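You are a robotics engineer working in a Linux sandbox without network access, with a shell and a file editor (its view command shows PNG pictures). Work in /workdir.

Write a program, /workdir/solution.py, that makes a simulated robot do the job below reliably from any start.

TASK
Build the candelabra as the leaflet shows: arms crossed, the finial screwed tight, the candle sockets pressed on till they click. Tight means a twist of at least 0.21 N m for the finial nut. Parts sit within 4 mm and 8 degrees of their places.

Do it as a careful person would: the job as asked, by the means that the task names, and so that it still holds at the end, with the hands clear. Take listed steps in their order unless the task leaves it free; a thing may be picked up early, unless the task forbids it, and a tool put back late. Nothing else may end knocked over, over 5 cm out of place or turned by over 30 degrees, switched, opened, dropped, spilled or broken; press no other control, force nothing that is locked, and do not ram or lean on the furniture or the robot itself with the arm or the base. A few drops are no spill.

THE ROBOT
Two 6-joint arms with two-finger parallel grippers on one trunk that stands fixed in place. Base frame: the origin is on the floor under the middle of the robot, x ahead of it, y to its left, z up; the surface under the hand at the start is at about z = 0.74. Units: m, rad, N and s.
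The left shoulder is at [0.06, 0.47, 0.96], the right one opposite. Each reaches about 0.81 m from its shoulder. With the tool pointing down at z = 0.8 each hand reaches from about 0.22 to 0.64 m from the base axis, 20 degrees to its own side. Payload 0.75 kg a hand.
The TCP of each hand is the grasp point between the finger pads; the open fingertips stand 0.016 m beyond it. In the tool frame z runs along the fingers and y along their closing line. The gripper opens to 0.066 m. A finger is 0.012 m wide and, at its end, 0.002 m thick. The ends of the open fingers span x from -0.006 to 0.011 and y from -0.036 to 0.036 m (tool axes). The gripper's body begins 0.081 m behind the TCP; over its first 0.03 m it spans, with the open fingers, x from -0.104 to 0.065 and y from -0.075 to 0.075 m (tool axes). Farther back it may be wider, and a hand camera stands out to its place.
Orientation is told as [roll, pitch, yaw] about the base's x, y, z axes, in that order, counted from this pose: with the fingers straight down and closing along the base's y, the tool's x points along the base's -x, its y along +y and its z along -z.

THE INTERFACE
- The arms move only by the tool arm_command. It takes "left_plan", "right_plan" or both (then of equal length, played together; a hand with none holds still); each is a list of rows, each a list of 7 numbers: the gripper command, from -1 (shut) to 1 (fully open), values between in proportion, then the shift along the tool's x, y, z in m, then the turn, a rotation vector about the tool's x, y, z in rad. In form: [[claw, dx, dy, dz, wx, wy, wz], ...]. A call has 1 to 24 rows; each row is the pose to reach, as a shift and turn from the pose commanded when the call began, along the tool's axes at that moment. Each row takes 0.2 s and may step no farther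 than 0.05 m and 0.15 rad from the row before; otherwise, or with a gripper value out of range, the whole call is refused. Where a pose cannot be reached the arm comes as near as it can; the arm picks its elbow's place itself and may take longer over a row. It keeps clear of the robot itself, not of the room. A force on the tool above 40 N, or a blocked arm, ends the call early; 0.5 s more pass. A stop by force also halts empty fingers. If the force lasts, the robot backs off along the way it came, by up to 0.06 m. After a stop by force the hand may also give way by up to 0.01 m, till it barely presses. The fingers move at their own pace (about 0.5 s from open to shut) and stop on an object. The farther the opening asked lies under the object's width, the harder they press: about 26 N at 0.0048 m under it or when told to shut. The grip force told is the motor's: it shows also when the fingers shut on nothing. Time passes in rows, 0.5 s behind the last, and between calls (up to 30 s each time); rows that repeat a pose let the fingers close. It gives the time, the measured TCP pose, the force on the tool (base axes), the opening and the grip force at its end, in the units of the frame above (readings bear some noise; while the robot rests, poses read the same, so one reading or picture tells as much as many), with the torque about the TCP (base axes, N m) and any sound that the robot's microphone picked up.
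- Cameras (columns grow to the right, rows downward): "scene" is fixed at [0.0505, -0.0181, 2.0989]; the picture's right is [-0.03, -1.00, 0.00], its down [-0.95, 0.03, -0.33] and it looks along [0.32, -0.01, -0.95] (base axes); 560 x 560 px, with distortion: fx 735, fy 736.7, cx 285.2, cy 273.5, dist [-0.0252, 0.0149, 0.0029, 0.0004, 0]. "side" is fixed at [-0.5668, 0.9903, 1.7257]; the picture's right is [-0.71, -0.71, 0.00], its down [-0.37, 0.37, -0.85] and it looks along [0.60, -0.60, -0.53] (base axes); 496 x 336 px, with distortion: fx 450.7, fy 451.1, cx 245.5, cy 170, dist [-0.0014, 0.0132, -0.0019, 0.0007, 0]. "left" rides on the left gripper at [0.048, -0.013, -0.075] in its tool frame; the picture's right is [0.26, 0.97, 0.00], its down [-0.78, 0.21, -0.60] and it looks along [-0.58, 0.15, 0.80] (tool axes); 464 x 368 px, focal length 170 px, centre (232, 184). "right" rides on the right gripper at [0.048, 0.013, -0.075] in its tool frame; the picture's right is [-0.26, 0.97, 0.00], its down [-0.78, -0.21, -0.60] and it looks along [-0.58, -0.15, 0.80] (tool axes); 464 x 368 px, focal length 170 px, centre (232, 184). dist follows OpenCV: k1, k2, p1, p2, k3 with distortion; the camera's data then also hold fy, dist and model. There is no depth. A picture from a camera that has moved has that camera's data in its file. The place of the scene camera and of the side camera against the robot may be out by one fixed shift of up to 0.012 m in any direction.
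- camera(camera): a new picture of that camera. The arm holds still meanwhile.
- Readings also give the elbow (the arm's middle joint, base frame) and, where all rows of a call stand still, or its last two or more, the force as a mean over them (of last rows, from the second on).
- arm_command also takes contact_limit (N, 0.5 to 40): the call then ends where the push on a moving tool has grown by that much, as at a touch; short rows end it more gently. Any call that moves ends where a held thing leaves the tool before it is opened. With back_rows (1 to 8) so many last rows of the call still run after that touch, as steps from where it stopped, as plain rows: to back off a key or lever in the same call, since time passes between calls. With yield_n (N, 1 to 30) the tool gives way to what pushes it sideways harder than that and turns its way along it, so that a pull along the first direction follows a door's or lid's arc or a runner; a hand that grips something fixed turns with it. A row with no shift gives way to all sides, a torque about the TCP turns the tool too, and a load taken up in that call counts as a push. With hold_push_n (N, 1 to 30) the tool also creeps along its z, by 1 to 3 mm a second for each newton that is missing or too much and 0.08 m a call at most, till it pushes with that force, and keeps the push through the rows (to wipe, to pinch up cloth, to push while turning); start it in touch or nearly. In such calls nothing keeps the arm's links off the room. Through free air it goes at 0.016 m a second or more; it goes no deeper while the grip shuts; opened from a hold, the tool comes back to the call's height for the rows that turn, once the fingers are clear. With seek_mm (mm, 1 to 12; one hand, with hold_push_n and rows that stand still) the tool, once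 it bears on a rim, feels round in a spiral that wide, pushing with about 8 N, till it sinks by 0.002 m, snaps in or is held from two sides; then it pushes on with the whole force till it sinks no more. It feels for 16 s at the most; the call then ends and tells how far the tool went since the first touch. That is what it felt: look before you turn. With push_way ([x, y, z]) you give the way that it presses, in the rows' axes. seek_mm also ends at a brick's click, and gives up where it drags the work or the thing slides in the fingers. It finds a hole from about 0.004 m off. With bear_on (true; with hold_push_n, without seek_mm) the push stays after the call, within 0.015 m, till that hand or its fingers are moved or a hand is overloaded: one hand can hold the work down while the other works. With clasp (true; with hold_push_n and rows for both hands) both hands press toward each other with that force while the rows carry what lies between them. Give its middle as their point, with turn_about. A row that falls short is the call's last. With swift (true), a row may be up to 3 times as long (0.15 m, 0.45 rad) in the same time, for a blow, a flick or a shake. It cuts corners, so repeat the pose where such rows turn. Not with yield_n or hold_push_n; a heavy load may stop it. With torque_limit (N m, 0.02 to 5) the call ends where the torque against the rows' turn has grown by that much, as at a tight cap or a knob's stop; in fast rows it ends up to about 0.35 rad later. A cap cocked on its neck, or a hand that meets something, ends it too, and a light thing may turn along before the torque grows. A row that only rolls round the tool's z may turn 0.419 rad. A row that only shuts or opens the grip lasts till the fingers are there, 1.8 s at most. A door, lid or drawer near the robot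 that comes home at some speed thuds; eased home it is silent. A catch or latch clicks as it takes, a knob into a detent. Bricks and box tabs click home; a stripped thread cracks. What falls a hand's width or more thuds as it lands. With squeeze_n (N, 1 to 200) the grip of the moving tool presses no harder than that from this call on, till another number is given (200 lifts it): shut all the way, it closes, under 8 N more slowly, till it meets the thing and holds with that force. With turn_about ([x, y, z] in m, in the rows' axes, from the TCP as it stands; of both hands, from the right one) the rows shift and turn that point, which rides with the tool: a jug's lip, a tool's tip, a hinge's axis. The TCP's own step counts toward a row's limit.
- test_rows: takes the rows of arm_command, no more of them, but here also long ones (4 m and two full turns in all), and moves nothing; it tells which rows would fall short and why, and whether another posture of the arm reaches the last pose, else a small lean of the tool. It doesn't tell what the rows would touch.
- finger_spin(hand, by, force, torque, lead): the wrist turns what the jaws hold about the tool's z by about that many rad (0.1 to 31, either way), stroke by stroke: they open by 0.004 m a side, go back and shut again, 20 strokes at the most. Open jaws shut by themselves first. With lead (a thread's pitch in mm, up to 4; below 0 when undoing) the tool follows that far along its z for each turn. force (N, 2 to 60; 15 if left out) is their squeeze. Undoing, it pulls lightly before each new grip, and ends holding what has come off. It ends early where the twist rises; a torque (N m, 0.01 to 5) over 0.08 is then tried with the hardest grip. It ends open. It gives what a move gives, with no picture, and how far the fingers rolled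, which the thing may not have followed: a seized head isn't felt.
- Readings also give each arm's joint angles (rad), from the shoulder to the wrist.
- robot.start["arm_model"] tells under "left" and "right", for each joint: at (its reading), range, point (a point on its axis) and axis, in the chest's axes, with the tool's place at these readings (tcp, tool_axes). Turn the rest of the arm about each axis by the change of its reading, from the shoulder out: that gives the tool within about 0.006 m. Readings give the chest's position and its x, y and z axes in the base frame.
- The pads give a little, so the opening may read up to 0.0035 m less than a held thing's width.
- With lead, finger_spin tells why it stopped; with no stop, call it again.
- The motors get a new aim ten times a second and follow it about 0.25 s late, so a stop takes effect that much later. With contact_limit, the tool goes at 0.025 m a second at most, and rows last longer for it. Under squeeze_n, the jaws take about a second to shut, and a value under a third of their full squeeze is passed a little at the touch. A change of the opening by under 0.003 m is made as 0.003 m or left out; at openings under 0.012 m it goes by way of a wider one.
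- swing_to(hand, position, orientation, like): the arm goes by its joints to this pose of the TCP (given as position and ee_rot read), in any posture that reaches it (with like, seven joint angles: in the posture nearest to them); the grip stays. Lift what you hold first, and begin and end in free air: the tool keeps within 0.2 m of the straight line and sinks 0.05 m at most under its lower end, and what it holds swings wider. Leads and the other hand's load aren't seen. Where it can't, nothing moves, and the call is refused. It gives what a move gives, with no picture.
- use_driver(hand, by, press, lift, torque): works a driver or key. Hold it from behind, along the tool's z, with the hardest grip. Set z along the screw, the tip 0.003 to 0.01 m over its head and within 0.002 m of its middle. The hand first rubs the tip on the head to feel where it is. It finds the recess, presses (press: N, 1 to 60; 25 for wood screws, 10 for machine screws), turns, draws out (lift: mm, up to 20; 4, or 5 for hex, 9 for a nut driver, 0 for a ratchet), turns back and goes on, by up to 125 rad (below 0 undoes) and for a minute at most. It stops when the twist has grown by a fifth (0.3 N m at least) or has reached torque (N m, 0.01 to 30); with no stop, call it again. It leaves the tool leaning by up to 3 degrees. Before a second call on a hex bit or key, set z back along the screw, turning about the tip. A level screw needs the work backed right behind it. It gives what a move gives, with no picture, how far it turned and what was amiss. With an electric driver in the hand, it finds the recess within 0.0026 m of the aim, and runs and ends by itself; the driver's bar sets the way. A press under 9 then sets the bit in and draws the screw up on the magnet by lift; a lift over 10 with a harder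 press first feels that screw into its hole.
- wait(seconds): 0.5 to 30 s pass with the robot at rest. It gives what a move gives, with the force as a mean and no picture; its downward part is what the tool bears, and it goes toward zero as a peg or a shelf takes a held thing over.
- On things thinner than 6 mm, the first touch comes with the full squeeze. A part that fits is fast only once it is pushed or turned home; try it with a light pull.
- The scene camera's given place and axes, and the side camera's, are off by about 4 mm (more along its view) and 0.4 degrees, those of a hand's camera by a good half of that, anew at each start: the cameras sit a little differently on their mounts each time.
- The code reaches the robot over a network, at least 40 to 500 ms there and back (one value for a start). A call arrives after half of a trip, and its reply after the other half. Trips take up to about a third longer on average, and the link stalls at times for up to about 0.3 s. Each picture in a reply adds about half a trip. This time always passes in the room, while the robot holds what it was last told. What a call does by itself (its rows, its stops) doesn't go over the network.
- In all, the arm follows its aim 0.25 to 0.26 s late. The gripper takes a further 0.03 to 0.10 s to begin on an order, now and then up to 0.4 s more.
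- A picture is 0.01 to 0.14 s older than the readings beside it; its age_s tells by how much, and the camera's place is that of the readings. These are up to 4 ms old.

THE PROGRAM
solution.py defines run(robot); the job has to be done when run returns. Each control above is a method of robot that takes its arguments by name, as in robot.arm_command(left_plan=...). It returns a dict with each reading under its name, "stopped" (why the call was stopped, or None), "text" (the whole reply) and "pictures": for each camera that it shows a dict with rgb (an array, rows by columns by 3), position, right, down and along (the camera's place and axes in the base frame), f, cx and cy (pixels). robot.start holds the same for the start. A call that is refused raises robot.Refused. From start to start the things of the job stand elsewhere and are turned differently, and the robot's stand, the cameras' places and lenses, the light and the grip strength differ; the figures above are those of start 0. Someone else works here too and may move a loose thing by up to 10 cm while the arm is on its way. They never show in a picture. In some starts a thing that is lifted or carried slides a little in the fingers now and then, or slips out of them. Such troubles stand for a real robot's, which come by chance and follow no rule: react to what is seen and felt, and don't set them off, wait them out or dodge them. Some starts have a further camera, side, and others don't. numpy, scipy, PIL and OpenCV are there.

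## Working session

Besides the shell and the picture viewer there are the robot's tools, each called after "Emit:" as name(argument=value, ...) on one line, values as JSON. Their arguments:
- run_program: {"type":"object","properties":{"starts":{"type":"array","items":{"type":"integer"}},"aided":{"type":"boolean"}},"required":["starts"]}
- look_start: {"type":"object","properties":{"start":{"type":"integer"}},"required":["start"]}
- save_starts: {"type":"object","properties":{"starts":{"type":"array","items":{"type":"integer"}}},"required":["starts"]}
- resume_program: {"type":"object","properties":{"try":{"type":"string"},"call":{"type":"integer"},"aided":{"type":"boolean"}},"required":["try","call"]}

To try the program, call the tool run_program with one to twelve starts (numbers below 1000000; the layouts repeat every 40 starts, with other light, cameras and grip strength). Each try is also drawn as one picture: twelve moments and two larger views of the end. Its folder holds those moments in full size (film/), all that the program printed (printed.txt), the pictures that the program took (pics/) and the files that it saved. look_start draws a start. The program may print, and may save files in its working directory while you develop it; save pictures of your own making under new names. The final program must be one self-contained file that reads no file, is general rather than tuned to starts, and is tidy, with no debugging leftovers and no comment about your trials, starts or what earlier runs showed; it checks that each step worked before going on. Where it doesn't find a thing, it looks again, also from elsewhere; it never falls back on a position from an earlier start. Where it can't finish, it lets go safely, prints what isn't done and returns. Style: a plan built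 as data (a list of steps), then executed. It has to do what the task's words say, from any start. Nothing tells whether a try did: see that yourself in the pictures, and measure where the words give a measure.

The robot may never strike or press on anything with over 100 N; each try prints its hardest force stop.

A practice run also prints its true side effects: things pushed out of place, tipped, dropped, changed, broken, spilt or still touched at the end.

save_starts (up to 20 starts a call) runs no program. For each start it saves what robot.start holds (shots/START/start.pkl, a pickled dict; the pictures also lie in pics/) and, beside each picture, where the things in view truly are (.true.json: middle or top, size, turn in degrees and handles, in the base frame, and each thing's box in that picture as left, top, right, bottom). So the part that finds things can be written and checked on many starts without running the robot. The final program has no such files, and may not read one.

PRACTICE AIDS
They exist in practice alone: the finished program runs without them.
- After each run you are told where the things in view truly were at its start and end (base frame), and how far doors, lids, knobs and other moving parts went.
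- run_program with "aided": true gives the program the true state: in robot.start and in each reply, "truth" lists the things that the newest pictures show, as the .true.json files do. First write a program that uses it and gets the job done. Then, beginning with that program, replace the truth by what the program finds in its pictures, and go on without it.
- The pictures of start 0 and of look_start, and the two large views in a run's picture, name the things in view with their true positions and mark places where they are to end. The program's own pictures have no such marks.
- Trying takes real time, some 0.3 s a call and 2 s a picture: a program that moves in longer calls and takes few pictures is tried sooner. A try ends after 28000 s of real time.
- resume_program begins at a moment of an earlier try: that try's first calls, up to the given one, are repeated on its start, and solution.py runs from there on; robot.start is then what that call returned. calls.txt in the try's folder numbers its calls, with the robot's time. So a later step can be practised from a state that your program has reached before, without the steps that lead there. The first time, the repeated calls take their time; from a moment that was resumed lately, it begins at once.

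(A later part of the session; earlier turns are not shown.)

```bash
cd /workdir && cat src/a_base.py src/c_arm.py
```

```text
"""Build the candelabra of the leaflet with two arms.

The parts are found in the scene camera's picture and then serve as landmarks to calibrate both arms and
their cameras. The job itself is the list PLAN, which is worked off step by step; every step is checked.
"""
import collections
import contextlib
import functools
import itertools

import cv2
import numpy as np
from scipy.optimize import least_squares, linear_sum_assignment
from scipy.spatial.transform import Rotation

TABLE = 0.74
UP = np.array([0.0, 0.0, 1.0])
DOWNWARD = np.diag([-1.0, 1.0, -1.0])


class Failed(Exception):
    """A step did not work; it may be tried again."""


# ---------------------------------------------------------------- geometry

def turn(vector):
    return cv2.Rodrigues(np.asarray(vector, float))[0]


def turn_of(matrix):
    return Rotation.from_matrix(matrix).as_rotvec()


def rz(angle):
    c, s = np.cos(angle), np.sin(angle)
    return np.array([[c, -s, 0], [s, c, 0], [0, 0, 1]])


def ry(angle):
    c, s = np.cos(angle), np.sin(angle)
    return np.array([[c, 0, s], [0, 1, 0], [-s, 0, c]])


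def wrap(angle, period=2 * np.pi):
    return (angle + period / 2) % period - period / 2


def level(angle):
    """The horizontal unit vector at this angle."""
    return np.array([np.cos(angle), np.sin(angle), 0.0])


def bearing(vector):
    return np.arctan2(vector[1], vector[0])


def apart(a, b):
    """The horizontal distance between two points."""
    return np.hypot(a[0] - b[0], a[1] - b[1])


def attitude(heading, lean=0.0):
    """Tool axes: fingers down, then leaned forward along the heading; they close across it."""
    return rz(heading) @ ry(-lean) @ DOWNWARD


def ramp(value, low, high):
    return np.clip((value - low) / (high - low), 0, 1)



# ---------------------------------------------------------------- the arms

UPPER_ARM, FOREARM, HAND, BEND = 0.30585, 0.3, 0.19975, 0.196
LOWEST = np.array([-2.6, -1.7, 0.5, -2.9, 0.27, -2.98])
HIGHEST = np.array([2.6, 1.205, 2.95, 2.9, 2.13, 2.98])
STIFFNESS = np.array([250, 300, 250, 70, 70, 15])
WIDEST = 0.066
TOUCH = 4.0  # the upward force that tells a touch from the joints' friction
SHOULDER_JOINT, ROLL_JOINT = np.eye(6)[1], np.eye(6)[5]
SWING, DYING = np.array([0.008, 0, 0.016, 0.012, 0.012, 0.008]), (1, -0.75, 0.58, -0.42, 0.3, -0.15, 0)

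# Sections of a finger (z, x from, x to, thickness) and the boxes of the gripper's body (x, y, z ranges).
FINGER = np.array([(-0.078, -0.028, 0.028, 0.027), (-0.05, -0.028, 0.028, 0.027), (-0.01, -0.0135, 0.016, 0.012),
                   (0.016, -0.004, 0.008, 0.002)])
BODY = [((-0.025, 0.025), (-0.077, 0.077), (-0.102, -0.078)), ((0.025, 0.065), (-0.028, 0.028), (-0.102, -0.081)),
        ((-0.12, -0.04), (-0.026, 0.026), (-0.14, -0.093)), ((-0.04, 0.04), (-0.04, 0.04), (-0.22, -0.102))]


def finger_points(width, side, heights):
    points = []
    for z in heights:
        front, back, thickness = (np.interp(z, FINGER[:, 0], FINGER[:, k]) for k in (1, 2, 3))
        points += [(x, side * (width / 2 + y), z) for x in np.linspace(front, back, 4) for y in (0, thickness)]
    return np.array(points)


@functools.cache
def hand_points(width):
    """Points on the surface of the gripper, in its own axes."""
    points = [finger_points(width, side, (0.016, 0.008, 0, -0.01, -0.022, -0.036, -0.05, -0.064)) for side in (-1, 1)]
    for box in BODY:
        grid = np.array(list(itertools.product(*(np.linspace(a, b, int((b - a) / 0.022) + 2) for a, b in box))))
        points.append(grid[np.isclose(grid[:, :, None], box).any(axis=(1, 2))])
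    return np.vstack(points)


class Arm:
    """One arm. `q` holds its joint angles as read, `aim` those last commanded, `p` and `R` its true tool pose."""
    SPREAD = np.array([0.02, 0.01, 0.01] + [0.05] * 3 + [0.003] * 3 + [0.004] * 3)

    def __init__(self, robot, name):
        self.robot, self.name = robot, name
        self.side = 1 if name == 'left' else -1
        self.shoulder = np.array([0.06, 0.47 * self.side, 0.96])
        self.error = np.zeros(12)  # of the six joints, then of the camera's place and axes
        self.lag = np.array([[-3, 4, 1, -4, -3, -3], [3, 29, 20, 4, 3, 3]]) / 1000  # while rising, while falling
        self.opening, self.held = WIDEST, None
        self.balks = []  # postures in which the present step has failed
        self.read(robot.start)
        self.aim = self.q - self.lag.mean(axis=0)
        lens = View(robot.start['pictures'][name])
        self.mount = self.R.T @ (lens.c - self.p), self.R.T @ lens.R
        self.rest = self.inverse(np.array([0.04, 0.73 * self.side, 1.05]), attitude(1.6 * self.side))

    def chain(self, q):
        """Elbow, tool place and tool axes at these joint angles."""
        elbow = self.shoulder + UPPER_ARM * (rz(q[0]) @ ry(q[1] + BEND))[:, 2]
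        forearm = rz(q[0]) @ ry(q[1] + q[2])
        R = forearm @ rz(q[3]) @ ry(q[4]) @ rz(q[5])
        return elbow, elbow + FOREARM * forearm[:, 2] + HAND * R[:, 2], R

    def inverse(self, p, R):
        wrist = p - HAND * R[:, 2] - self.shoulder
        cosine = (wrist @ wrist - UPPER_ARM ** 2 - FOREARM ** 2) / (2 * UPPER_ARM * FOREARM)
        fold = np.arccos(np.clip(cosine, -1, 1))
        pitch = np.arctan2(np.hypot(*wrist[:2]), wrist[2]) - np.arctan2(FOREARM * np.sin(fold),
                                                                        UPPER_ARM + FOREARM * np.cos(fold))
        M = (rz(bearing(wrist)) @ ry(pitch + fold)).T @ R
        return np.array([bearing(wrist), pitch - BEND, fold + BEND, bearing(M[:, 2]),
                         np.arccos(np.clip(M[2, 2], -1, 1)), np.arctan2(M[2, 1], -M[2, 0])])

    def pose(self, q):
        return self.chain(q + self.error[:6])[1:]

    def joints(self, p, R, slack=0.0):
        """The joint angles for a tool pose, or None if it is out of reach."""
        q = self.inverse(p, R) - self.error[:6]
        return q if np.all(q > LOWEST - slack) and np.all(q < HIGHEST + slack) else None

    def camera(self, q):
        p, R = self.pose(q)
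        return p + R @ (self.mount[0] + self.error[6:9]), R @ turn(self.error[9:]) @ self.mount[1]

    def read(self, reply):
        self.reply, self.width = reply, reply[self.name + '_gripper_width']
        self.push, self.twist = reply[self.name + '_ft_force'][2], reply[self.name + '_wrist_torque'][2]
        axes = Rotation.from_euler('xyz', reply[self.name + '_ee_rot']).as_matrix() @ DOWNWARD
        self.q = self.inverse(np.array(reply[self.name + '_position']), axes)
        self.p, self.R = self.pose(self.q)

    def heard(self, *sounds):
        return any(sound in line for line in self.reply['text'].splitlines() if 'heard' in line for sound in sounds)

    def look(self):
        view = View(self.robot.camera(camera=self.name)['pictures'][self.name])
        view.eye, view.q = self, self.q
        view.c, view.R = self.camera(self.q)
        view.hide_fingers([self.p + finger_points(self.width, side, (0.016, -0.06)) @ self.R.T for side in (-1, 1)])
        return view

    def rows_between(self, a, b):
        if np.allclose(a[:5], b[:5]):
            return int(abs(b[5] - a[5]) / 0.4) + 1
        poses = [self.chain(q) for q in np.linspace(a, b, 7)]
        return int(6 * max(max(np.linalg.norm(end - p) / 0.046, np.linalg.norm(turn_of(R.T @ axes)) / 0.14)
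                           for (_, p, R), (_, end, axes) in zip(poses, poses[1:]))) + 1

    def send(self, aims, **options):
        """Command these joint angles one after the other."""
        steps = []
        for a, b in zip([self.aim, *aims], aims):
            count = self.rows_between(a, b)
            steps += [a + (b - a) * (k + 1) / count for k in range(count)]
        claw = float(np.clip(2 * self.opening / WIDEST - 1, -1, 1))
        for first in range(0, len(steps), 24):
            _, p0, R0 = self.chain(self.aim)
            rows = [[claw, *(R0.T @ (p - p0)).round(7).tolist(), *turn_of(R0.T @ R).round(7).tolist()]
                    for _, p, R in map(self.chain, steps[first:first + 24])]
            self.read(self.robot.arm_command(**{self.name + '_plan': rows}, **options))
            self.aim = steps[first + len(rows) - 1]
            short = 'out of reach' in self.reply['text'] and 'squeeze_n' not in options
            if short or self.reply['stopped']:
                self.aim = self.q - self.lag.mean(axis=0)
                if 'torque_limit' in options:
                    return
                raise Failed(self.reply['stopped'] or f'the {self.name} arm fell short of its goal')

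    def follow(self, path):
        """Pass through these joint angles; each command leads by the lag that friction gives the joint."""
        aims, lag = [], self.q - self.aim
        for before, q in zip([self.q, *path], path):
            lag = np.where(q - before > 3e-4, self.lag[0], np.where(q - before < -3e-4, self.lag[1], lag))
            aims.append(q - lag)
        self.send(aims)

    def straight(self, p, R, step=0.03):
        """The joint angles along the straight line to a tool pose; it ends with a short step."""
        shift, twist = p - self.p, turn_of(self.R.T @ R)
        count = int(max(np.linalg.norm(shift) / step, np.linalg.norm(twist) / (3.5 * step))) + 1
        path = [self.joints(self.p + shift * t, self.R @ turn(twist * t), 0.06)
                for t in np.r_[1:count, count - 0.3, count] / count]
        if any(q is None for q in path) or np.abs(np.diff([self.q, *path], axis=0)).max() > 1:
            raise Failed(f'the {self.name} arm cannot go straight there')
        return path

    def line(self, p, R=None, step=0.03):
        self.follow(self.straight(p, self.R if R is None else R, step))

    def settle(self, p, R, tolerance=0.001):
        """Take up what friction has left of the way to a tool pose."""
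        goal = self.straight(p, R)[-1]
        for _ in range(3):
            if np.linalg.norm(self.p - p) < tolerance or self.push > TOUCH:
                break
            left, lag = goal - self.q, self.q - self.aim
            lag = np.where(left > 0, np.minimum(self.lag[0], lag), np.maximum(self.lag[1], lag))
            self.send([np.where(abs(left) > np.array([1, 1.5, 2, 3, 3, 6]) / 1000, goal - lag, self.aim)])

    def holding(self, q=None):
        """The part in the hand, where it is at these joint angles."""
        p, R = self.pose(self.q if q is None else q)
        return self.held.moved(p + R @ self.held.p, R @ self.held.R)

    def hold(self, part):
        self.held = part.moved(self.R.T @ (part.p - self.p), self.R.T @ part.R)

    def lowered(self, q, offset, z):
        """These joint angles with the shoulder turned so that the tool's point `offset` is at the height z."""
        for _ in range(3):
            p, R = self.pose(q)
            point = p + R @ offset
            q = q + SHOULDER_JOINT * (point[2] - z) / ((point - self.shoulder) @ level(q[0]))
        return q

    def poise(self, p, R, offset, height, tolerance):
        """Come to rest `height` above a tool pose, so that the shoulder alone will bring the tool's point `offset`
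        down on its place. Dying swings leave each joint in the middle of its friction; the wrist does the rest."""
        goal, target = self.joints(p, R, 0.1), p + R @ offset
        if goal is None:
            raise Failed(f'the {self.name} arm does not reach the place')
        self.follow([self.lowered(goal, offset, target[2] + height + 0.004)])
        middle = self.lag.mean(axis=0)
        aim = self.lowered(goal, offset, target[2] + height) - np.r_[0, self.lag[0, 1], middle[2:]]
        self.send([aim + SWING * size for size in DYING])

        def landing(q):
            place, axes = self.pose(self.lowered(q, offset, target[2]))
            return (place + axes @ offset)[:2]

        for tries in range(8):
            miss = target[:2] - landing(self.q)
            if np.linalg.norm(miss) < tolerance * (1 + 0.1 * tries):
                break
            slope = np.array([landing(self.q + 0.001 * joint) - landing(self.q) for joint in np.eye(6)[3:5]]).T / 0.001
            middle[3:5] += (self.q - self.aim - middle)[3:5] / (tries + 2)
            aim[3:5] = self.q[3:5] + np.linalg.solve(slope.T @ slope + 0.0004 * np.eye(2), slope.T @ miss) - middle[3:5]
            self.send([aim + SWING * [0, 0, 0, 1, 1, 0] * size for size in DYING])

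    def sink(self, offset, z):
        """Lower the tool's point `offset` to the height z by the shoulder alone; gives the height it came to."""
        left = self.lowered(self.q, offset, z)[1] - self.lag[0, 1] - self.aim[1]
        count = int(abs(left) / 0.006) + 1
        self.send([self.aim + SHOULDER_JOINT * left * (k + 1) / count for k in range(count)])
        return (self.p + self.R @ offset)[2]

    def compliance(self, offset):
        """How far each joint's command has to lead for a newton of downward push at the tool's point `offset`."""
        heights = np.array([(p + R @ offset)[2] for p, R in map(self.pose, [self.q, *(self.q + 0.001 * np.eye(6))])])
        return (heights[0] - heights[1:]) / 0.001 / STIFFNESS

    def grip(self, opening, squeeze=200):
        self.opening = opening
        self.send([self.aim], squeeze_n=squeeze)

    def reset(self, q):
        """Go to these joint angles by the robot's own means, so that the commanded pose is known exactly."""
        _, p, R = self.chain(q)
        angles = Rotation.from_matrix(R @ DOWNWARD).as_euler('xyz')
        like = np.insert(q * [-self.side, 1, 1, -self.side, 1, -self.side], 2, 0)
        self.read(self.robot.swing_to(hand=self.name, position=p.tolist(), orientation=angles.tolist(),
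                                      like=like.tolist()))
        self.aim = q


class Overhead:
    """The scene camera."""
    SPREAD = np.array([0.01] * 3 + [0.008] * 3)

    def __init__(self, robot):
        self.robot, self.error = robot, np.zeros(6)
        self.given = View(robot.start['pictures']['scene'])

    def camera(self, _):
        return self.given.c + self.error[:3], turn(self.error[3:]) @ self.given.R

    def look(self):
        view = View(self.robot.camera(camera='scene')['pictures']['scene'])
        view.eye, view.q = self, None
        view.c, view.R = self.camera(None)
        return view


# ---------------------------------------------------------------- calibration

def in_sight(part, view):
    """Whether the view shows the part near enough, from above and clear of the fingers."""
    ray = part.at(0, 0.015) - view.c
    distance = np.linalg.norm(ray)
    return (distance / view.f < 0.0024 and -ray[2] > 0.55 * distance
            and view.sample(view.free, view.project(part.outline(view)[0])[None]).mean() > 0.8)


def align(view, parts):
    """Turn an uncalibrated view until the parts lie on what it shows."""
    colours = cv2.GaussianBlur(view.colours() * view.free[..., None], (0, 0), 1.2)
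    turns = Rotation.from_rotvec(list(itertools.product(np.arange(-0.14, 0.141, 0.0175), repeat=3))).as_matrix()
    u, v = np.random.default_rng(0).uniform(-0.12, 0.12, (2, 60000))
    merit = 0
    for part in parts:
        if np.linalg.norm(part.p - view.c) < 0.45 and part.upright:
            score = 1
            for tone, height, region in part.shape['zones']:
                inside = np.flatnonzero(region(u, v))[:16]
                local = (part.p + np.c_[u[inside], v[inside], 0 * inside + height] @ part.R.T - view.c) @ view.R @ turns
                pixels = local[..., :2] / np.maximum(local[..., 2:], 0.01) * view.f + view.middle
                score = score * view.sample(colours[..., tone], pixels).mean(axis=1)
            merit = merit + score
    view.R = view.R @ turns[np.argmax(merit)]


def sightings(view, parts, reach):
    """(view, part, height, pixel) for each part that the view shows well: where its middle lies in the picture."""
    found = []
    for part in parts:
        if part.kind != 'rack' and part.upright and in_sight(part, view):
            twin = part.moved(part.p)
            if fit([twin], [view], sliding(twin, reach / 1.8 * np.linalg.norm(part.p - view.c) / view.f)) > 0.5:
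                height = twin.outline(view)[0][:, 2].mean() - twin.p[2]
                found.append((view, part, height, view.project(twin.at(0, height))))
    return found


def calibrate(eyes, views, sights):
    """Adjust the errors of arms and cameras, and the parts' places, until all sightings agree."""
    parts = list({id(part): part for _, part, _, _ in sights}.values())
    places = np.array([part.p for part in parts])
    index = np.array([parts.index(part) for _, part, _, _ in sights])
    rows = np.array([views.index(view) for view, _, _, _ in sights])
    lifted = places[index] + np.outer([height for _, _, height, _ in sights], UP)
    pixels = np.array([(pixel - view.middle) / view.f for view, _, _, pixel in sights])
    focal = np.array([[view.f] for view, _, _, _ in sights])
    cuts = np.cumsum([len(eye.error) for eye in eyes])

    def misfit(x):
        *errors, shifts = np.split(x, cuts)
        for eye, error in zip(eyes, errors):
            eye.error = error * eye.SPREAD
        for view in views:
            view.c, view.R = view.eye.camera(view.q)
        shifts = np.c_[shifts.reshape(-1, 2), np.zeros(len(parts))] * 0.02
        for part, place in zip(parts, places + shifts):
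            part.p = place
        local = np.einsum('ni,nij->nj', lifted + shifts[index] - np.array([view.c for view in views])[rows],
                          np.array([view.R for view in views])[rows])
        return np.r_[((local[:, :2] / local[:, 2:] - pixels) * focal / 0.45).ravel(), x]

    x = np.r_[np.concatenate([eye.error / eye.SPREAD for eye in eyes]), np.zeros(2 * len(parts))]
    for scale in (6.0, 2.0):
        x = least_squares(misfit, x, loss='cauchy', f_scale=scale, max_nfev=15).x
    return np.linalg.norm(misfit(x)[:2 * len(sights)].reshape(-1, 2), axis=1) * 0.45
```

```bash
cd /workdir && cat src/d_bench.py
```

```text
# ---------------------------------------------------------------- the table and the ways over it

KIT = ['rack', 'arm', 'arm', 'purple bead', 'purple bead', 'pink bead', 'finial', 'spacer'] + ['ring', 'socket'] * 4
AREA = (0.12, -0.72), (0.84, 0.62)
HEADINGS = np.radians(np.arange(-180, 180, 10))
LOOK = 0.05  # how far above its goal the hand stops for a picture

# Poses for the left hand (x, y, z, heading, direction and amount of a tilt); the right hand mirrors them.
SURVEY = [(0.36, 0.27, 1.0, -0.6, 0, 0), (0.40, 0.34, 0.97, -2.3, 0, 0), (0.44, 0.2, 0.97, -2.2, -0.6, 0.35),
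          (0.34, 0.30, 0.97, -1.6, 1.2, 0.4), (0.36, 0.02, 0.97, -1.1, 0, 0), (0.27, 0.2, 0.97, -0.5, 2.6, 0.3),
          (0.54, 0.22, 0.97, -0.4, 0, 0), (0.33, 0.12, 0.97, 0.2, 2.4, 0.35), (0.42, 0.15, 0.97, 1.0, 0, 0),
          (0.36, 0.22, 0.97, 0.9, -2.1, 0.4)]

# A planned move: `arm` takes `part`, seen as having the axes `axes`, so that it is `held`, and brings it to `goal`.
Move = collections.namedtuple('Move', 'cost part arm axes held goal', defaults=[None] * 4)

# A part's place on the candelabra: it has to find its way in at the height `mouth` over `base`, and ends at `rest`.
Place = collections.namedtuple('Place', 'base rest mouth')


def missing(kinds, parts):
    """The entries of `kinds` for which there is no part."""
    return list((collections.Counter(kinds) - collections.Counter(part.kind for part in parts)).elements())


def likenesses(part):
    """The poses in which the part looks as it does now."""
    if not part.upright:
        turns = (0, np.pi)
    else:
        turns = np.arange(0, 6.2, part.shape['period']) if 'period' in part.shape else HEADINGS
    return [part.moved(part.p, part.R @ rz(angle)) for angle in turns]


def holds(part):
    """The ways to take hold of a part, as (cost, the part in the tool's frame)."""
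    _, height, reach = part.shape['grip']
    leans = part.shape.get('leans', (0, 0.15, 0.3, 0.45, 0.6, 0.7, 0.78, 0.85))
    if not part.upright:
        leans = np.outer((0.73, 0.6, 0.9, 0.4, 1.25, np.pi / 2, 1.9, 2.2, 2.4), (1, -1)).ravel()
    for lean in leans:
        for twist in (-0.5, -0.25, 0, 0.25, 0.5) if part.kind == 'arm' and part.upright else (0,):
            R = attitude(twist, lean)
            p = height * UP - reach * R[:, 2]
            if part.upright:
                p[2] = max(p[2], 0.002 - (finger_points(0, 1, [0.016]) @ R[2]).min())
            else:
                p[0] -= 0.001 * np.sign(R[0, 2])
            yield 0.3 * (part.kind == 'arm' and abs(twist) < 0.4), part.moved(-R.T @ p, R.T)


def tool_pose(part, held):
    """The tool pose that has the held part where `part` is."""
    R = part.R @ held.R.T
    return part.p - R @ held.p, R


def opening_for(part):
    return min(part.shape['grip'][0] + 0.016, 0.064)


def strain(q):
    """How near the joints are to their ends."""
    return (np.maximum(1 - np.minimum(q - LOWEST, HIGHEST - q) / 0.35, 0) ** 2).sum() + 0.15 * q[3] ** 2


def gaps(points, columns):
    """How far each point is from the nearest of these cylinders, taken as solid down to the table."""
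    low, high = points.min(axis=0) - 0.07, points.max(axis=0) + 0.07
    x, y, radius, _, top = columns.T
    near = (x + radius > low[0]) & (x - radius < high[0]) & (y + radius > low[1]) & (y - radius < high[1])
    x, y, radius, _, top = columns[near & (top > low[2])].T[:, :, None]
    return outside(np.hypot(points[:, 0] - x, points[:, 1] - y) - radius, points[:, 2] - top).min(axis=0, initial=0.07)


def outside(beside, above):
    return np.where(np.minimum(beside, above) > 0, np.hypot(beside, above), np.maximum(beside, above))


class Bench:
    """What is known of the table: the loose parts, the candelabra so far and whatever else is in the way."""

    def __init__(self, robot):
        self.robot, self.overhead = robot, Overhead(robot)
        self.arms = [Arm(robot, 'left'), Arm(robot, 'right')]
        self.loose, self.built = [], []
        self.clutter = [(np.zeros((1, 1)), TABLE + 0.19)]  # (map of the distance to it, its height)
        self.ground = self.mat = None
        self.reserved = np.zeros((0, 5))  # cylinders where nothing may be put down
        self.due = None  # (kind, yaw, Place) of the part that is being put in its place

    @property
    def foot(self):
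        return self.built[0]

    def placed(self, kind):
        return [part for part in self.built if part.kind == kind]

    def lying(self, kind):
        return [part for part in self.loose if part.kind == kind]

    def others(self, *parts):
        return [part for part in self.loose + self.built if part not in parts]

    def columns(self, *parts):
        return cylinders(*self.others(*parts))

    def look_round(self):
        """Pictures of the table from both hands."""
        views = []
        for arm in self.arms:
            for x, y, z, heading, way, tilt in SURVEY:
                R = turn(tilt * level(way * arm.side - np.pi / 2)) @ attitude(heading * arm.side)
                poses = (arm.inverse(np.array([x, y * arm.side, z + rise]), R) for rise in (0, 0.04, 0.08, 0.12))
                q = next((q for q in poses if not self.built or self.clearance(arm, q, WIDEST, self.columns()) > 0.02), None)
                if q is not None:
                    arm.opening = WIDEST
                    self.travel(arm, q, margin=0.02 * bool(self.built))
                    views.append(arm.look())
        return views

    def survey(self):
        """Find the parts from above, then calibrate the arms and their cameras on them."""
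        self.park()
        for eye in (*self.arms, self.overhead):
            eye.error = 0 * eye.error
        scene = self.overhead.look()
        parts = detect([scene], ['foot'] + KIT)
        views = self.look_round()
        for view in views:
            align(view, parts)
        for reach in (6, 3):
            sights = sightings(scene, parts, 2.5) + [s for view in views for s in sightings(view, parts, reach)]
            misses = calibrate([*self.arms, self.overhead], [scene, *views], sights)
        for arm in self.arms:
            arm.read(arm.reply)
            if sum(view.eye is arm and miss < 1 for (view, *_), miss in zip(sights, misses)) < 12:
                raise Failed(f'the {arm.name} camera saw too little to be calibrated')
        self.park()
        scene = self.overhead.look()
        found = detect([scene], ['foot'] + KIT)
        found += detect(views, missing(['foot'] + KIT, found), found)
        if 'foot' in missing(['foot'], found):
            raise Failed('the foot is not to be seen')
        self.built = [part for part in found if part.kind == 'foot']
        self.loose = [part for part in found if part.kind != 'foot']
        self.built.append(Part('rod', self.foot.p))
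        self.find_candles(scene)
        self.mat = Map(views, *AREA).layer(0.005)[..., MAT] > 0.5
        self.map_clutter(scene)
        self.search(scene)

    def scan(self):
        """Look at the whole table afresh: keep the parts that are where they were, and search for the others.
        Tells whether the part that was due has turned out to sit in its place."""
        self.park()
        scene = self.overhead.look()
        if not self.find_foot([scene]) and not self.find_foot(self.look_round()):
            raise Failed('the foot is not to be seen')
        scene.hide(self.built)
        self.loose = [part for part in self.loose if not self.gone(part, scene)]
        if not self.lying('rack'):
            self.loose += detect([scene], ['rack'], self.others())
        self.find_candles(scene)
        self.map_clutter(scene)
        seated = self.due and self.due[0] in self.missing() and self.find_due(*self.due)
        self.due = None
        self.search(scene)
        return seated

    def gone(self, part, scene):
        """Whether the scene camera sees the part's place without the part."""
        twin, others = part.moved(part.p), self.others(part)
        if len(edges([part], scene, others)[0]) < 0.4 * len(part.outline(scene)[0]):
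            return False
        return fit([twin], [scene], sliding(twin, 0.002), others) < 0.45 or apart(twin.p, part.p) > 0.006

    def find_foot(self, views):
        if fit([part.moved(part.p) for part in self.built], views, sliding(self.foot, 0.003)) > 0.45:
            return True
        for foot in detect(views, ['foot']):
            shift = foot.p - self.foot.p
            for part in self.built:
                part.p = part.p + shift
            return True
        return False

    def find_candles(self, scene):
        for rack, x in itertools.product(self.lying('rack'), CANDLE_HOLES):
            candle = Part('candle', rack.at(x, 0.006))
            if 'candle' in self.missing() and all(apart(candle.p, other.p) > 0.02 for other in self.lying('candle')) \
                    and fit([candle.moved(candle.p)], [scene], sliding(candle, 0.0015), self.built) > 0.55:
                self.loose.append(candle)

    def find_due(self, kind, yaw, place):
        """Whether a part that left the hand over its place sits there. One that sticks higher up counts as loose."""
        parts = [Part(kind, place.base.at(0, z), rz(yaw)) for z in np.arange(place.rest, place.mouth + 0.003, 0.003)]
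        views = self.look_at(parts[0].middle, cylinders(parts[-1])[:, 4].max() - 0.015)
        support, part = max(((fit([part], views, sliding(part, 0.002) + [np.r_[0.0015 * UP, 0, 0, 0]], self.others()), part)
                             for part in parts), key=lambda entry: entry[0])
        seated = part.p[2] < place.base.p[2] + place.rest + 0.004
        if support > 0.55:
            (self.built if seated else self.loose).append(part)
        return support > 0.55 and seated

    def missing(self):
        return missing(KIT[1:] + ['candle'] * 4, self.others())

    def search(self, scene):
        """Find the parts that are not accounted for, however they lie: a hand goes and looks at each likely place."""
        for look in (lambda: [scene], self.look_round):
            if not self.missing():
                return
            chart = Map(look(), *WITHIN_REACH)
            guesses = [entry for kind in set(self.missing()) for lying in {False, 'fallen' in KINDS[kind]}
                       for entry in candidates(chart, kind, self.others(), 3, lying)]
            for score, guess in sorted(guesses, key=lambda entry: -entry[0])[:8]:
                if score > 0.1 and guess.kind in self.missing() and \
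                        all(apart(guess.middle, other.middle) > 0.02 for other in self.others()):
                    views = self.look_at(guess.middle, cylinders(guess)[:, 4].max())
                    support, part = identify(views, guess, self.others())
                    if support > 0.55:
                        self.loose.append(part)
                        self.map_clutter(scene)

    def look_at(self, point, top):
        """Pictures of a point from three sides, taken with the fingers well above the height `top`."""
        views, columns = [], self.columns()
        for side in np.split(HEADINGS, 3):
            for rise in (0.045, 0.09, 0.14):
                poses = [(np.r_[(point - (0.025 + lean * 0.1) * level(heading))[:2], top + rise], attitude(heading, lean))
                         for heading in side[3:-3] for lean in (0, 0.3, 0.6)]
                arm, index = self.best_hand(poses, WIDEST, columns, 0)
                if index is not None:
                    arm.opening = WIDEST
                    self.travel(arm, arm.joints(*poses[index]))
                    views.append(arm.look())
                    break
        return views

    def map_clutter(self, scene):
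        """What is neither mat nor a part counts as low along its edge and as tall farther in."""
        chart = Map([scene], *AREA)
        above = chart.layer(0.005)
        mat = np.where(above[..., MAT] + above[..., SOLID] > 0.9, above[..., MAT] > 0.5, self.mat)
        for part in self.others():
            mat |= chart.covered(part, 0.012 + 0.4 * (cylinders(part)[:, 4].max() - TABLE) * (part in self.loose))
        self.mat = mat = cv2.morphologyEx(np.uint8(mat), cv2.MORPH_OPEN, np.ones((7, 7))) > 0
        rows, columns = np.flatnonzero(mat.sum(axis=1) > 100), np.flatnonzero(mat.sum(axis=0) > 40)
        table = np.zeros(mat.shape, bool)
        table[rows[0]:, :columns[-1]] = True

        def distance(free):
            return cv2.distanceTransform(np.uint8(free), cv2.DIST_L2, 5) * Map.CELL

        depth = distance(table & ~mat)
        self.clutter = [(distance(depth < 0.005) - 0.005, TABLE + 0.04), (distance(depth < 0.022), TABLE + 0.2)]
        self.ground = np.minimum(distance(table), self.clutter[0][0])

    @staticmethod
    def lookup(field, points):
        cells = np.rint((points[..., :2] - AREA[0]) / Map.CELL).astype(int)
        cells = np.clip(cells, 0, np.subtract(field.shape, 1))
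        return field[cells[..., 0], cells[..., 1]]

    def clearance(self, arm, q, opening, columns, held=None):
        """The least gap between the arm, with what it holds, and everything else."""
        elbow, p, R = arm.chain(q + arm.error[:6])
        hand = hand_points(round(opening, 3))
        points = p + hand @ R.T
        gap = (points[hand[:, 2] < -0.04, 2] - TABLE).min()
        if held is not None:
            points = np.vstack([points, p + (held.p + surface(held.kind) @ held.R.T) @ R.T])
        forearm = np.linspace(p - HAND * R[:, 2], elbow, 8)
        for cloud, radius in ((points, 0), (forearm, 0.04)):
            beam = outside(cloud[:, 0] - 0.185, cloud[:, 2] - 0.835)
            fields = [outside(self.lookup(field, cloud), cloud[:, 2] - top) for field, top in self.clutter]
            gap = min(gap, np.min([beam, gaps(cloud, columns), *fields]) - radius)
        plinth = outside(abs(points - arm.shoulder)[:, :2].max(axis=1) - 0.108, points[:, 2] - arm.shoulder[2])
        return min(gap, plinth.min())

    def travel(self, arm, goal, margin=0.02):
        """Take the arm to these joint angles, over whatever is in the way. The other arm goes to rest first."""
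        if goal is None:
            raise Failed(f'the {arm.name} arm does not reach the place')
        if goal is not arm.rest:
            self.park(arm)
        columns, routes = self.columns(), []
        opening = max(arm.opening, arm.width)
        ends = [(q, arm.pose(q)[0]) for q in (arm.q, goal)]
        for height in np.arange(min(p[2] for _, p in ends), 1.26, 0.03):
            a, b = (q - SHOULDER_JOINT * min(max(height - p[2], 0) / apart(p, arm.shoulder), 0.9) for q, p in ends)
            gap = min(self.clearance(arm, q, opening, columns, arm.held)
                      for q in np.linspace(a, b, 2 * arm.rows_between(a, b) + 4))
            routes.append((gap, a, b))
            if gap >= margin:
                break
        gap, a, b = max(routes, key=lambda route: route[0])
        if gap < min(margin, 0.004):
            raise Failed(f'there is no free way for the {arm.name} arm')
        corners = [q for q, before in zip((a, b, goal), (arm.q, a, b)) if abs(q - before).max() > 0.001] or [goal]
        last = [arm.q, *corners][-2]
        arm.follow(corners[:-1] + [goal + (last - goal) * 0.3 / arm.rows_between(last, goal), goal])
        if abs(arm.q - arm.aim - arm.lag.mean(axis=0)).max() > 0.03:
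            arm.reset(arm.aim)

    def park(self, *busy):
        for arm in self.arms:
            if arm not in busy and arm.aim is not arm.rest:
                self.travel(arm, arm.rest)
                arm.reset(arm.rest)

    def best_pose(self, arm, poses, opening, columns, rise, spent=0.0, limit=np.inf):
        """Of these tool poses, the one with the most room and the least strain and lean, as (cost, index)."""
        rated, best = [], (limit, None)
        for index, (p, R) in enumerate(poses):
            q = arm.joints(p, R)
            above = None if q is None else arm.joints(p + rise * UP, R)
            if above is not None:
                balks = sum(abs(q - balk).max() < 0.4 for balk in arm.balks)
                rated.append((spent + max(strain(q), strain(above)) + 1.5 * (1 + R[2, 2]) + balks, index, q))
        for cost, index, q in sorted(rated, key=lambda entry: entry[0]):
            if cost >= best[0]:
                break
            gap = self.clearance(arm, q, opening, columns)
            if gap > 0.003 and cost + 3 * (1 - min(gap / 0.02, 1)) ** 2 < best[0]:
                best = cost + 3 * (1 - min(gap / 0.02, 1)) ** 2, index
        return best

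    def best_hand(self, poses, opening, columns, rise):
        """The arm that takes one of these tool poses best, and the index of that pose."""
        (_, index), arm = min(((self.best_pose(arm, poses, opening, columns, rise), arm) for arm in self.arms),
                              key=lambda option: option[0][0])
        return arm, index

    def plan(self, part, goals, rise, columns):
        """The best Move that takes the part to one of the poses `goals` from `rise` above it; with no goals, the best
        way to pick it up. Where there is none, the cost is infinite."""
        opening, best, likes = opening_for(part), Move(np.inf, part), likenesses(part)
        for arm, (cost, held) in itertools.product(self.arms, holds(part)):
            picks = [tool_pose(like, held) for like in likes]
            cost, pick = self.best_pose(arm, picks, opening, columns, LOOK, cost, best.cost)
            if pick is None or not self.fits_round(part, picks[pick], opening):
                continue
            if not goals:
                best = Move(cost, part, arm, likes[pick].R, held)
                continue
            puts = [tool_pose(goal, held) for goal in goals]
            cost, goal = self.best_pose(arm, puts, opening - 0.006, columns, rise, cost, best.cost)
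            if goal is not None:
                best = Move(cost, part, arm, likes[pick].R, held, goals[goal])
        return best

    @staticmethod
    def fits_round(part, pose, opening):
        """Whether the open hand at this pose keeps clear of the part that it is to take."""
        return gaps(pose[0] + hand_points(round(opening, 3)) @ pose[1].T, cylinders(part)).min() > 0.002

    def spots(self, part, axes, near, columns, count):
        """Free places on the mat for the part with one of these axes, the roomiest and best in reach first."""
        grid = np.array(list(itertools.product(np.arange(0.24, 0.66, 0.015), np.arange(-0.5, 0.55, 0.015), [TABLE])))
        rated = []
        for R in axes:
            model = resting(part.kind, np.zeros(3), R)
            room = np.full(len(grid), 0.035)
            for x, y, radius, _, _ in cylinders(model)[::1 + len(model.shape['body']) // 5]:
                points = grid + [x, y, 0]
                room = np.minimum(room, np.minimum(self.lookup(self.ground, points), gaps(points, columns)) - radius)
            reach = np.hypot(*(grid - near.shoulder).T[:2])
            costs = -60 * room + 20 * np.maximum(abs(reach - 0.42) - 0.08, 0) + np.hypot(*(grid - part.p).T[:2])
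            rated += [(cost, resting(part.kind, point, R)) for cost, point in zip(costs[room > 0.012], grid[room > 0.012])]
        chosen = []
        for _, spot in sorted(rated, key=lambda entry: entry[0]):
            if all(apart(spot.p, other.p) > 0.04 or np.any(spot.R != other.R) for other in chosen):
                chosen.append(spot)
                if len(chosen) == count:
                    break
        return chosen


@functools.cache
def surface(kind):
    """Points on the bottom and top edges of a part's body."""
    return np.vstack([solid((radius, 0), (radius, height), sides=6, x=x) for x, radius, height in KINDS[kind]['body']])
```

```bash
cd /workdir && cat src/e_hands.py src/g_run.py
```

```text
# ---------------------------------------------------------------- taking, carrying and setting down

LYING = [rz(angle) @ ry(-np.pi / 2) for angle in HEADINGS[::3]]


def standing(kind):
    """The axes with which a part of this kind may be stood on the table."""
    return [rz(angle) for angle in HEADINGS[:18:2]] if kind == 'arm' else [np.eye(3)]


def lying_like(part):
    return standing(part.kind) if part.upright else LYING


def confirm(bench, view, part):
    """Find a loose part in a hand's picture near the place where it is thought to be, and lying as it is thought to."""
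    others = bench.others(part)
    support = fit([part], [view], sliding(part, 0.005), others)
    if support < 0.75:
        rival, seen = identify([view], part, others)
        if support < 0.45 or rival > support + 0.1 and abs(seen.R[:, 2] - part.R[:, 2]).max() > 0.3:
            bench.loose.remove(part)
            raise Failed(f'the {part.kind} is not where it was')


def gauge(arm, view):
    """Measure how the part lies in the fingers; where it does not show as expected, it may have slid."""
    x, y, z = arm.R.T
    rated = []
    for scale in (1, 3):
        part = arm.holding()
        pads = part.at(0, part.shape['grip'][1]) - part.p
        freedom = [np.r_[0.003 * scale * x, 0, 0, 0], np.r_[0.0007 * y, 0, 0, 0], np.r_[0.0015 * scale * z, 0, 0, 0],
                   turning(y, 0.03 * scale ** 1.5, pads)] + [turning(UP, 0.02)] * (part.kind == 'arm')
        rated.append((fit([part], [view], freedom) - 0.04 * (scale - 1), part))
        if rated[0][0] > 0.7:
            break
    support, part = max(rated, key=lambda entry: entry[0])
    if support < 0.35:
        raise Failed(f'the {part.kind} does not lie in the fingers as it should')
    arm.hold(part)


def descend(arm, p, R):
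    arm.line(p + 0.012 * UP, R)
    arm.settle(p + 0.012 * UP, R, 0.0015)
    arm.line(p, R, 0.006)


def close_on(arm, part):
    arm.grip(0)
    if not -0.005 < arm.width - part.shape['grip'][0] < 0.004:
        raise Failed(f'the fingers did not close on the {part.kind}')


def pick_up(bench, move):
    arm, part = move.arm, move.part
    arm.opening, part.R = opening_for(part), move.axes
    p, R = tool_pose(part, move.held)
    bench.travel(arm, arm.joints(p + LOOK * UP, R))
    confirm(bench, arm.look(), part)
    p, R = tool_pose(part, move.held)
    descend(arm, p, R)
    arm.settle(p, R, 0.0012)
    if arm.push > TOUCH:
        arm.line(arm.p + 0.0015 * UP)
    close_on(arm, part)
    pads = part.at(0, part.shape['grip'][1])
    arm.hold(part.moved(part.p + arm.R[:, 1] * ((arm.p - pads) @ arm.R[:, 1])))
    bench.loose.remove(part)
    arm.line(arm.p + LOOK * UP, R, 0.015)
    gauge(arm, arm.look())


def let_go(arm, rise):
    """Open the fingers a little and draw them off upward; gives the part as it was left."""
    part, arm.held = arm.holding(), None
    arm.grip(min(arm.width + 0.011, WIDEST))
    arm.line(arm.p + rise * UP, step=0.02)
    return part


def put_down(bench, arm, goal):
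    p, R = tool_pose(goal, arm.held)
    bench.travel(arm, arm.joints(p + LOOK * UP, R, 0.1))
    with contextlib.suppress(Failed):
        gauge(arm, arm.look())
    p, R = tool_pose(goal, arm.held)
    descend(arm, p, R)
    left = let_go(arm, LOOK)
    part = goal.moved(np.r_[left.p[:2], goal.p[2]])
    bench.loose.append(part)
    confirm(bench, arm.look(), part)


def put_back(bench, arm):
    """Put the held part down on the nearest free place."""
    part, columns = arm.holding(), bench.columns()
    spots = bench.spots(part, lying_like(part), arm, np.vstack([columns, bench.reserved]), 12)
    goals = [like for spot in spots for like in likenesses(spot)]
    _, best = bench.best_pose(arm, [tool_pose(goal, arm.held) for goal in goals], arm.width + 0.011, columns, LOOK)
    if best is None:
        raise Failed(f'there is no place to put the {part.kind} down')
    put_down(bench, arm, goals[best])


def best_spot(bench, part, axes, onward, reserved=()):
    """The best Move to a free place, counting what `onward` says it will cost to go on from there."""
    columns = bench.columns(part)
    best = Move(np.inf, part)
    spots = [bench.spots(part, axes, arm, np.vstack([columns, bench.reserved, *reserved]), 8) for arm in bench.arms]
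    if apart(part.p, bench.arms[0].shoulder) > apart(part.p, bench.arms[1].shoulder):
        spots.reverse()
    for spot in filter(None, itertools.chain(*itertools.zip_longest(*spots))):
        if best.cost < 1 + 2 * (not part.upright):
            break
        move = bench.plan(part, likenesses(spot), LOOK, columns)
        if move.cost < best.cost:
            best = min(best, move._replace(cost=move.cost + onward(spot)), key=lambda option: option.cost)
    return best


def carry(bench, move):
    if move.arm is None:
        raise Failed(f'there is no way to move the {move.part.kind}')
    pick_up(bench, move)
    put_down(bench, move.arm, move.goal)


def set_aside(bench, part, reserved=()):
    """The best Move that takes a part to a free place where it can be had later."""
    columns = np.vstack([bench.columns(part, *bench.built), bench.reserved[:1]])
    return best_spot(bench, part, lying_like(part), lambda spot: bench.plan(spot, [], 0, columns).cost, reserved)


def make_room(bench, part):
    """The Move that takes away a neighbour which keeps the hands from this part."""
    near = sorted((other for other in bench.loose if other is not part and other.kind != 'rack'),
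                  key=lambda other: np.min([apart(column, part.middle) - column[2] - column[4] / 2
                                            for column in cylinders(other)]))
    for count in (1, 2, 3, 4):
        cost, group = min(((bench.plan(part, [], 0, bench.columns(part, *group)).cost, group)
                           for group in itertools.combinations(near[:4], count)),
                          key=lambda option: option[0], default=(np.inf, ()))
        if cost < bench.plan(part, [], 0, bench.columns(part)).cost - 0.5:
            return min((set_aside(bench, neighbour, cylinders(part) + [0, 0, 0.12, 0, 0]) for neighbour in group),
                       key=lambda move: move.cost)
    return Move(np.inf, part)


def take(bench, kind, goals, rise):
    """Get a part of this kind into the hand that can bring it to one of the goals, as (arm, goal). On the way a part
    may have to be stood up, brought nearer or freed of a neighbour."""
    for _ in range(8):
        if not bench.lying(kind):
            raise Failed(f'no {kind} is to be seen')
        direct = min((bench.plan(part, goals, rise, bench.columns(part)) for part in bench.lying(kind) if part.upright),
                     key=lambda move: move.cost, default=Move(np.inf, bench.lying(kind)[0]))
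        part, columns, detour = direct.part, bench.columns(direct.part), direct
        if direct.cost > (8 if kind == 'candle' else 4):
            detour = best_spot(bench, part, standing(kind), lambda spot: bench.plan(spot, goals, rise, columns).cost)
        if direct.arm and direct.cost <= detour.cost:
            pick_up(bench, direct)
            return direct.arm, direct.goal
        if detour.cost > 8 and not part.upright:
            def rising(spot):
                return bench.plan(spot, likenesses(resting(kind, spot.middle, np.eye(3))), LOOK, columns).cost + 2
            detour = min(detour, best_spot(bench, part, LYING, rising), key=lambda move: move.cost)
        carry(bench, detour if detour.arm else make_room(bench, part))
    raise Failed(f'the {kind} cannot be brought to its place')


PLAN = [
    ('find the parts', Bench.survey),
    ('bring the foot within reach of both hands', slide_foot),
    ('thread the first purple bead', thread, 'purple bead'),
    ('thread the spacer', thread, 'spacer'),
    ('thread the pink bead', thread, 'pink bead'),
    ('thread the first arm', thread_arm),
    ('thread the second purple bead', thread, 'purple bead'),
    ('thread the second arm across the first', thread_arm),
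    ('start the finial on its thread', start_finial),
    ('screw the finial tight', screw_finial),
    *[(f'put on drip ring {n}', crown, 'ring') for n in (1, 2, 3, 4)],
    *[step for n in (1, 2, 3, 4) for step in ((f'put on socket {n}', crown, 'socket'),
                                              (f'press socket {n} until it clicks', press_socket))],
    *[(f'put in candle {n}', crown, 'candle') for n in (1, 2, 3, 4)],
    ('take the hands away', Bench.park),
]


def withdraw(bench, arm):
    """Draw a hand back from whatever it was doing, and put down what it still holds."""
    arm.read(bench.robot.wait(seconds=0.5))
    if arm.held and arm.width < arm.held.shape['grip'][0] - 0.008:
        arm.held = None
    if not arm.held:
        arm.grip(min(arm.width + 0.011, WIDEST))
    top = max([TABLE + 0.03] + [top for x, y, _, _, top in bench.columns() if apart((x, y), arm.p) < 0.1])
    with contextlib.suppress(Failed):
        arm.line(arm.p + np.clip(top + 0.045 - arm.p[2], 0.01, 0.15) * UP, step=0.015)
    arm.reset(arm.aim)
    if arm.held:
        put_back(bench, arm)


def recover(bench):
    """Clear the hands and look at the table afresh; tells whether the step has turned out to be done."""
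    for arm in bench.arms:
        if arm.aim is not arm.rest:
            withdraw(bench, arm)
    return bench.built and bench.scan()


def attempt(bench, text, action, *arguments):
    """Do one step, again if need be; tells whether it was done."""
    for arm in bench.arms:
        arm.balks = []
    for tries in range(6):
        try:
            if not (tries and recover(bench)):
                action(bench, *arguments)
            return True
        except (Failed, bench.robot.Refused) as trouble:
            print(f'Could not {text}: {trouble}.')
            for arm in bench.arms:
                arm.balks.append(arm.q)
    return False


def run(robot):
    bench, left = Bench(robot), list(PLAN)
    while left and attempt(bench, *left[0]):
        left.pop(0)
    if left:
        with contextlib.suppress(Failed, robot.Refused):
            recover(bench)
    print('Not done: ' + '; '.join(step[0] for step in left) + '.' if left else 'The candelabra is built.')
```

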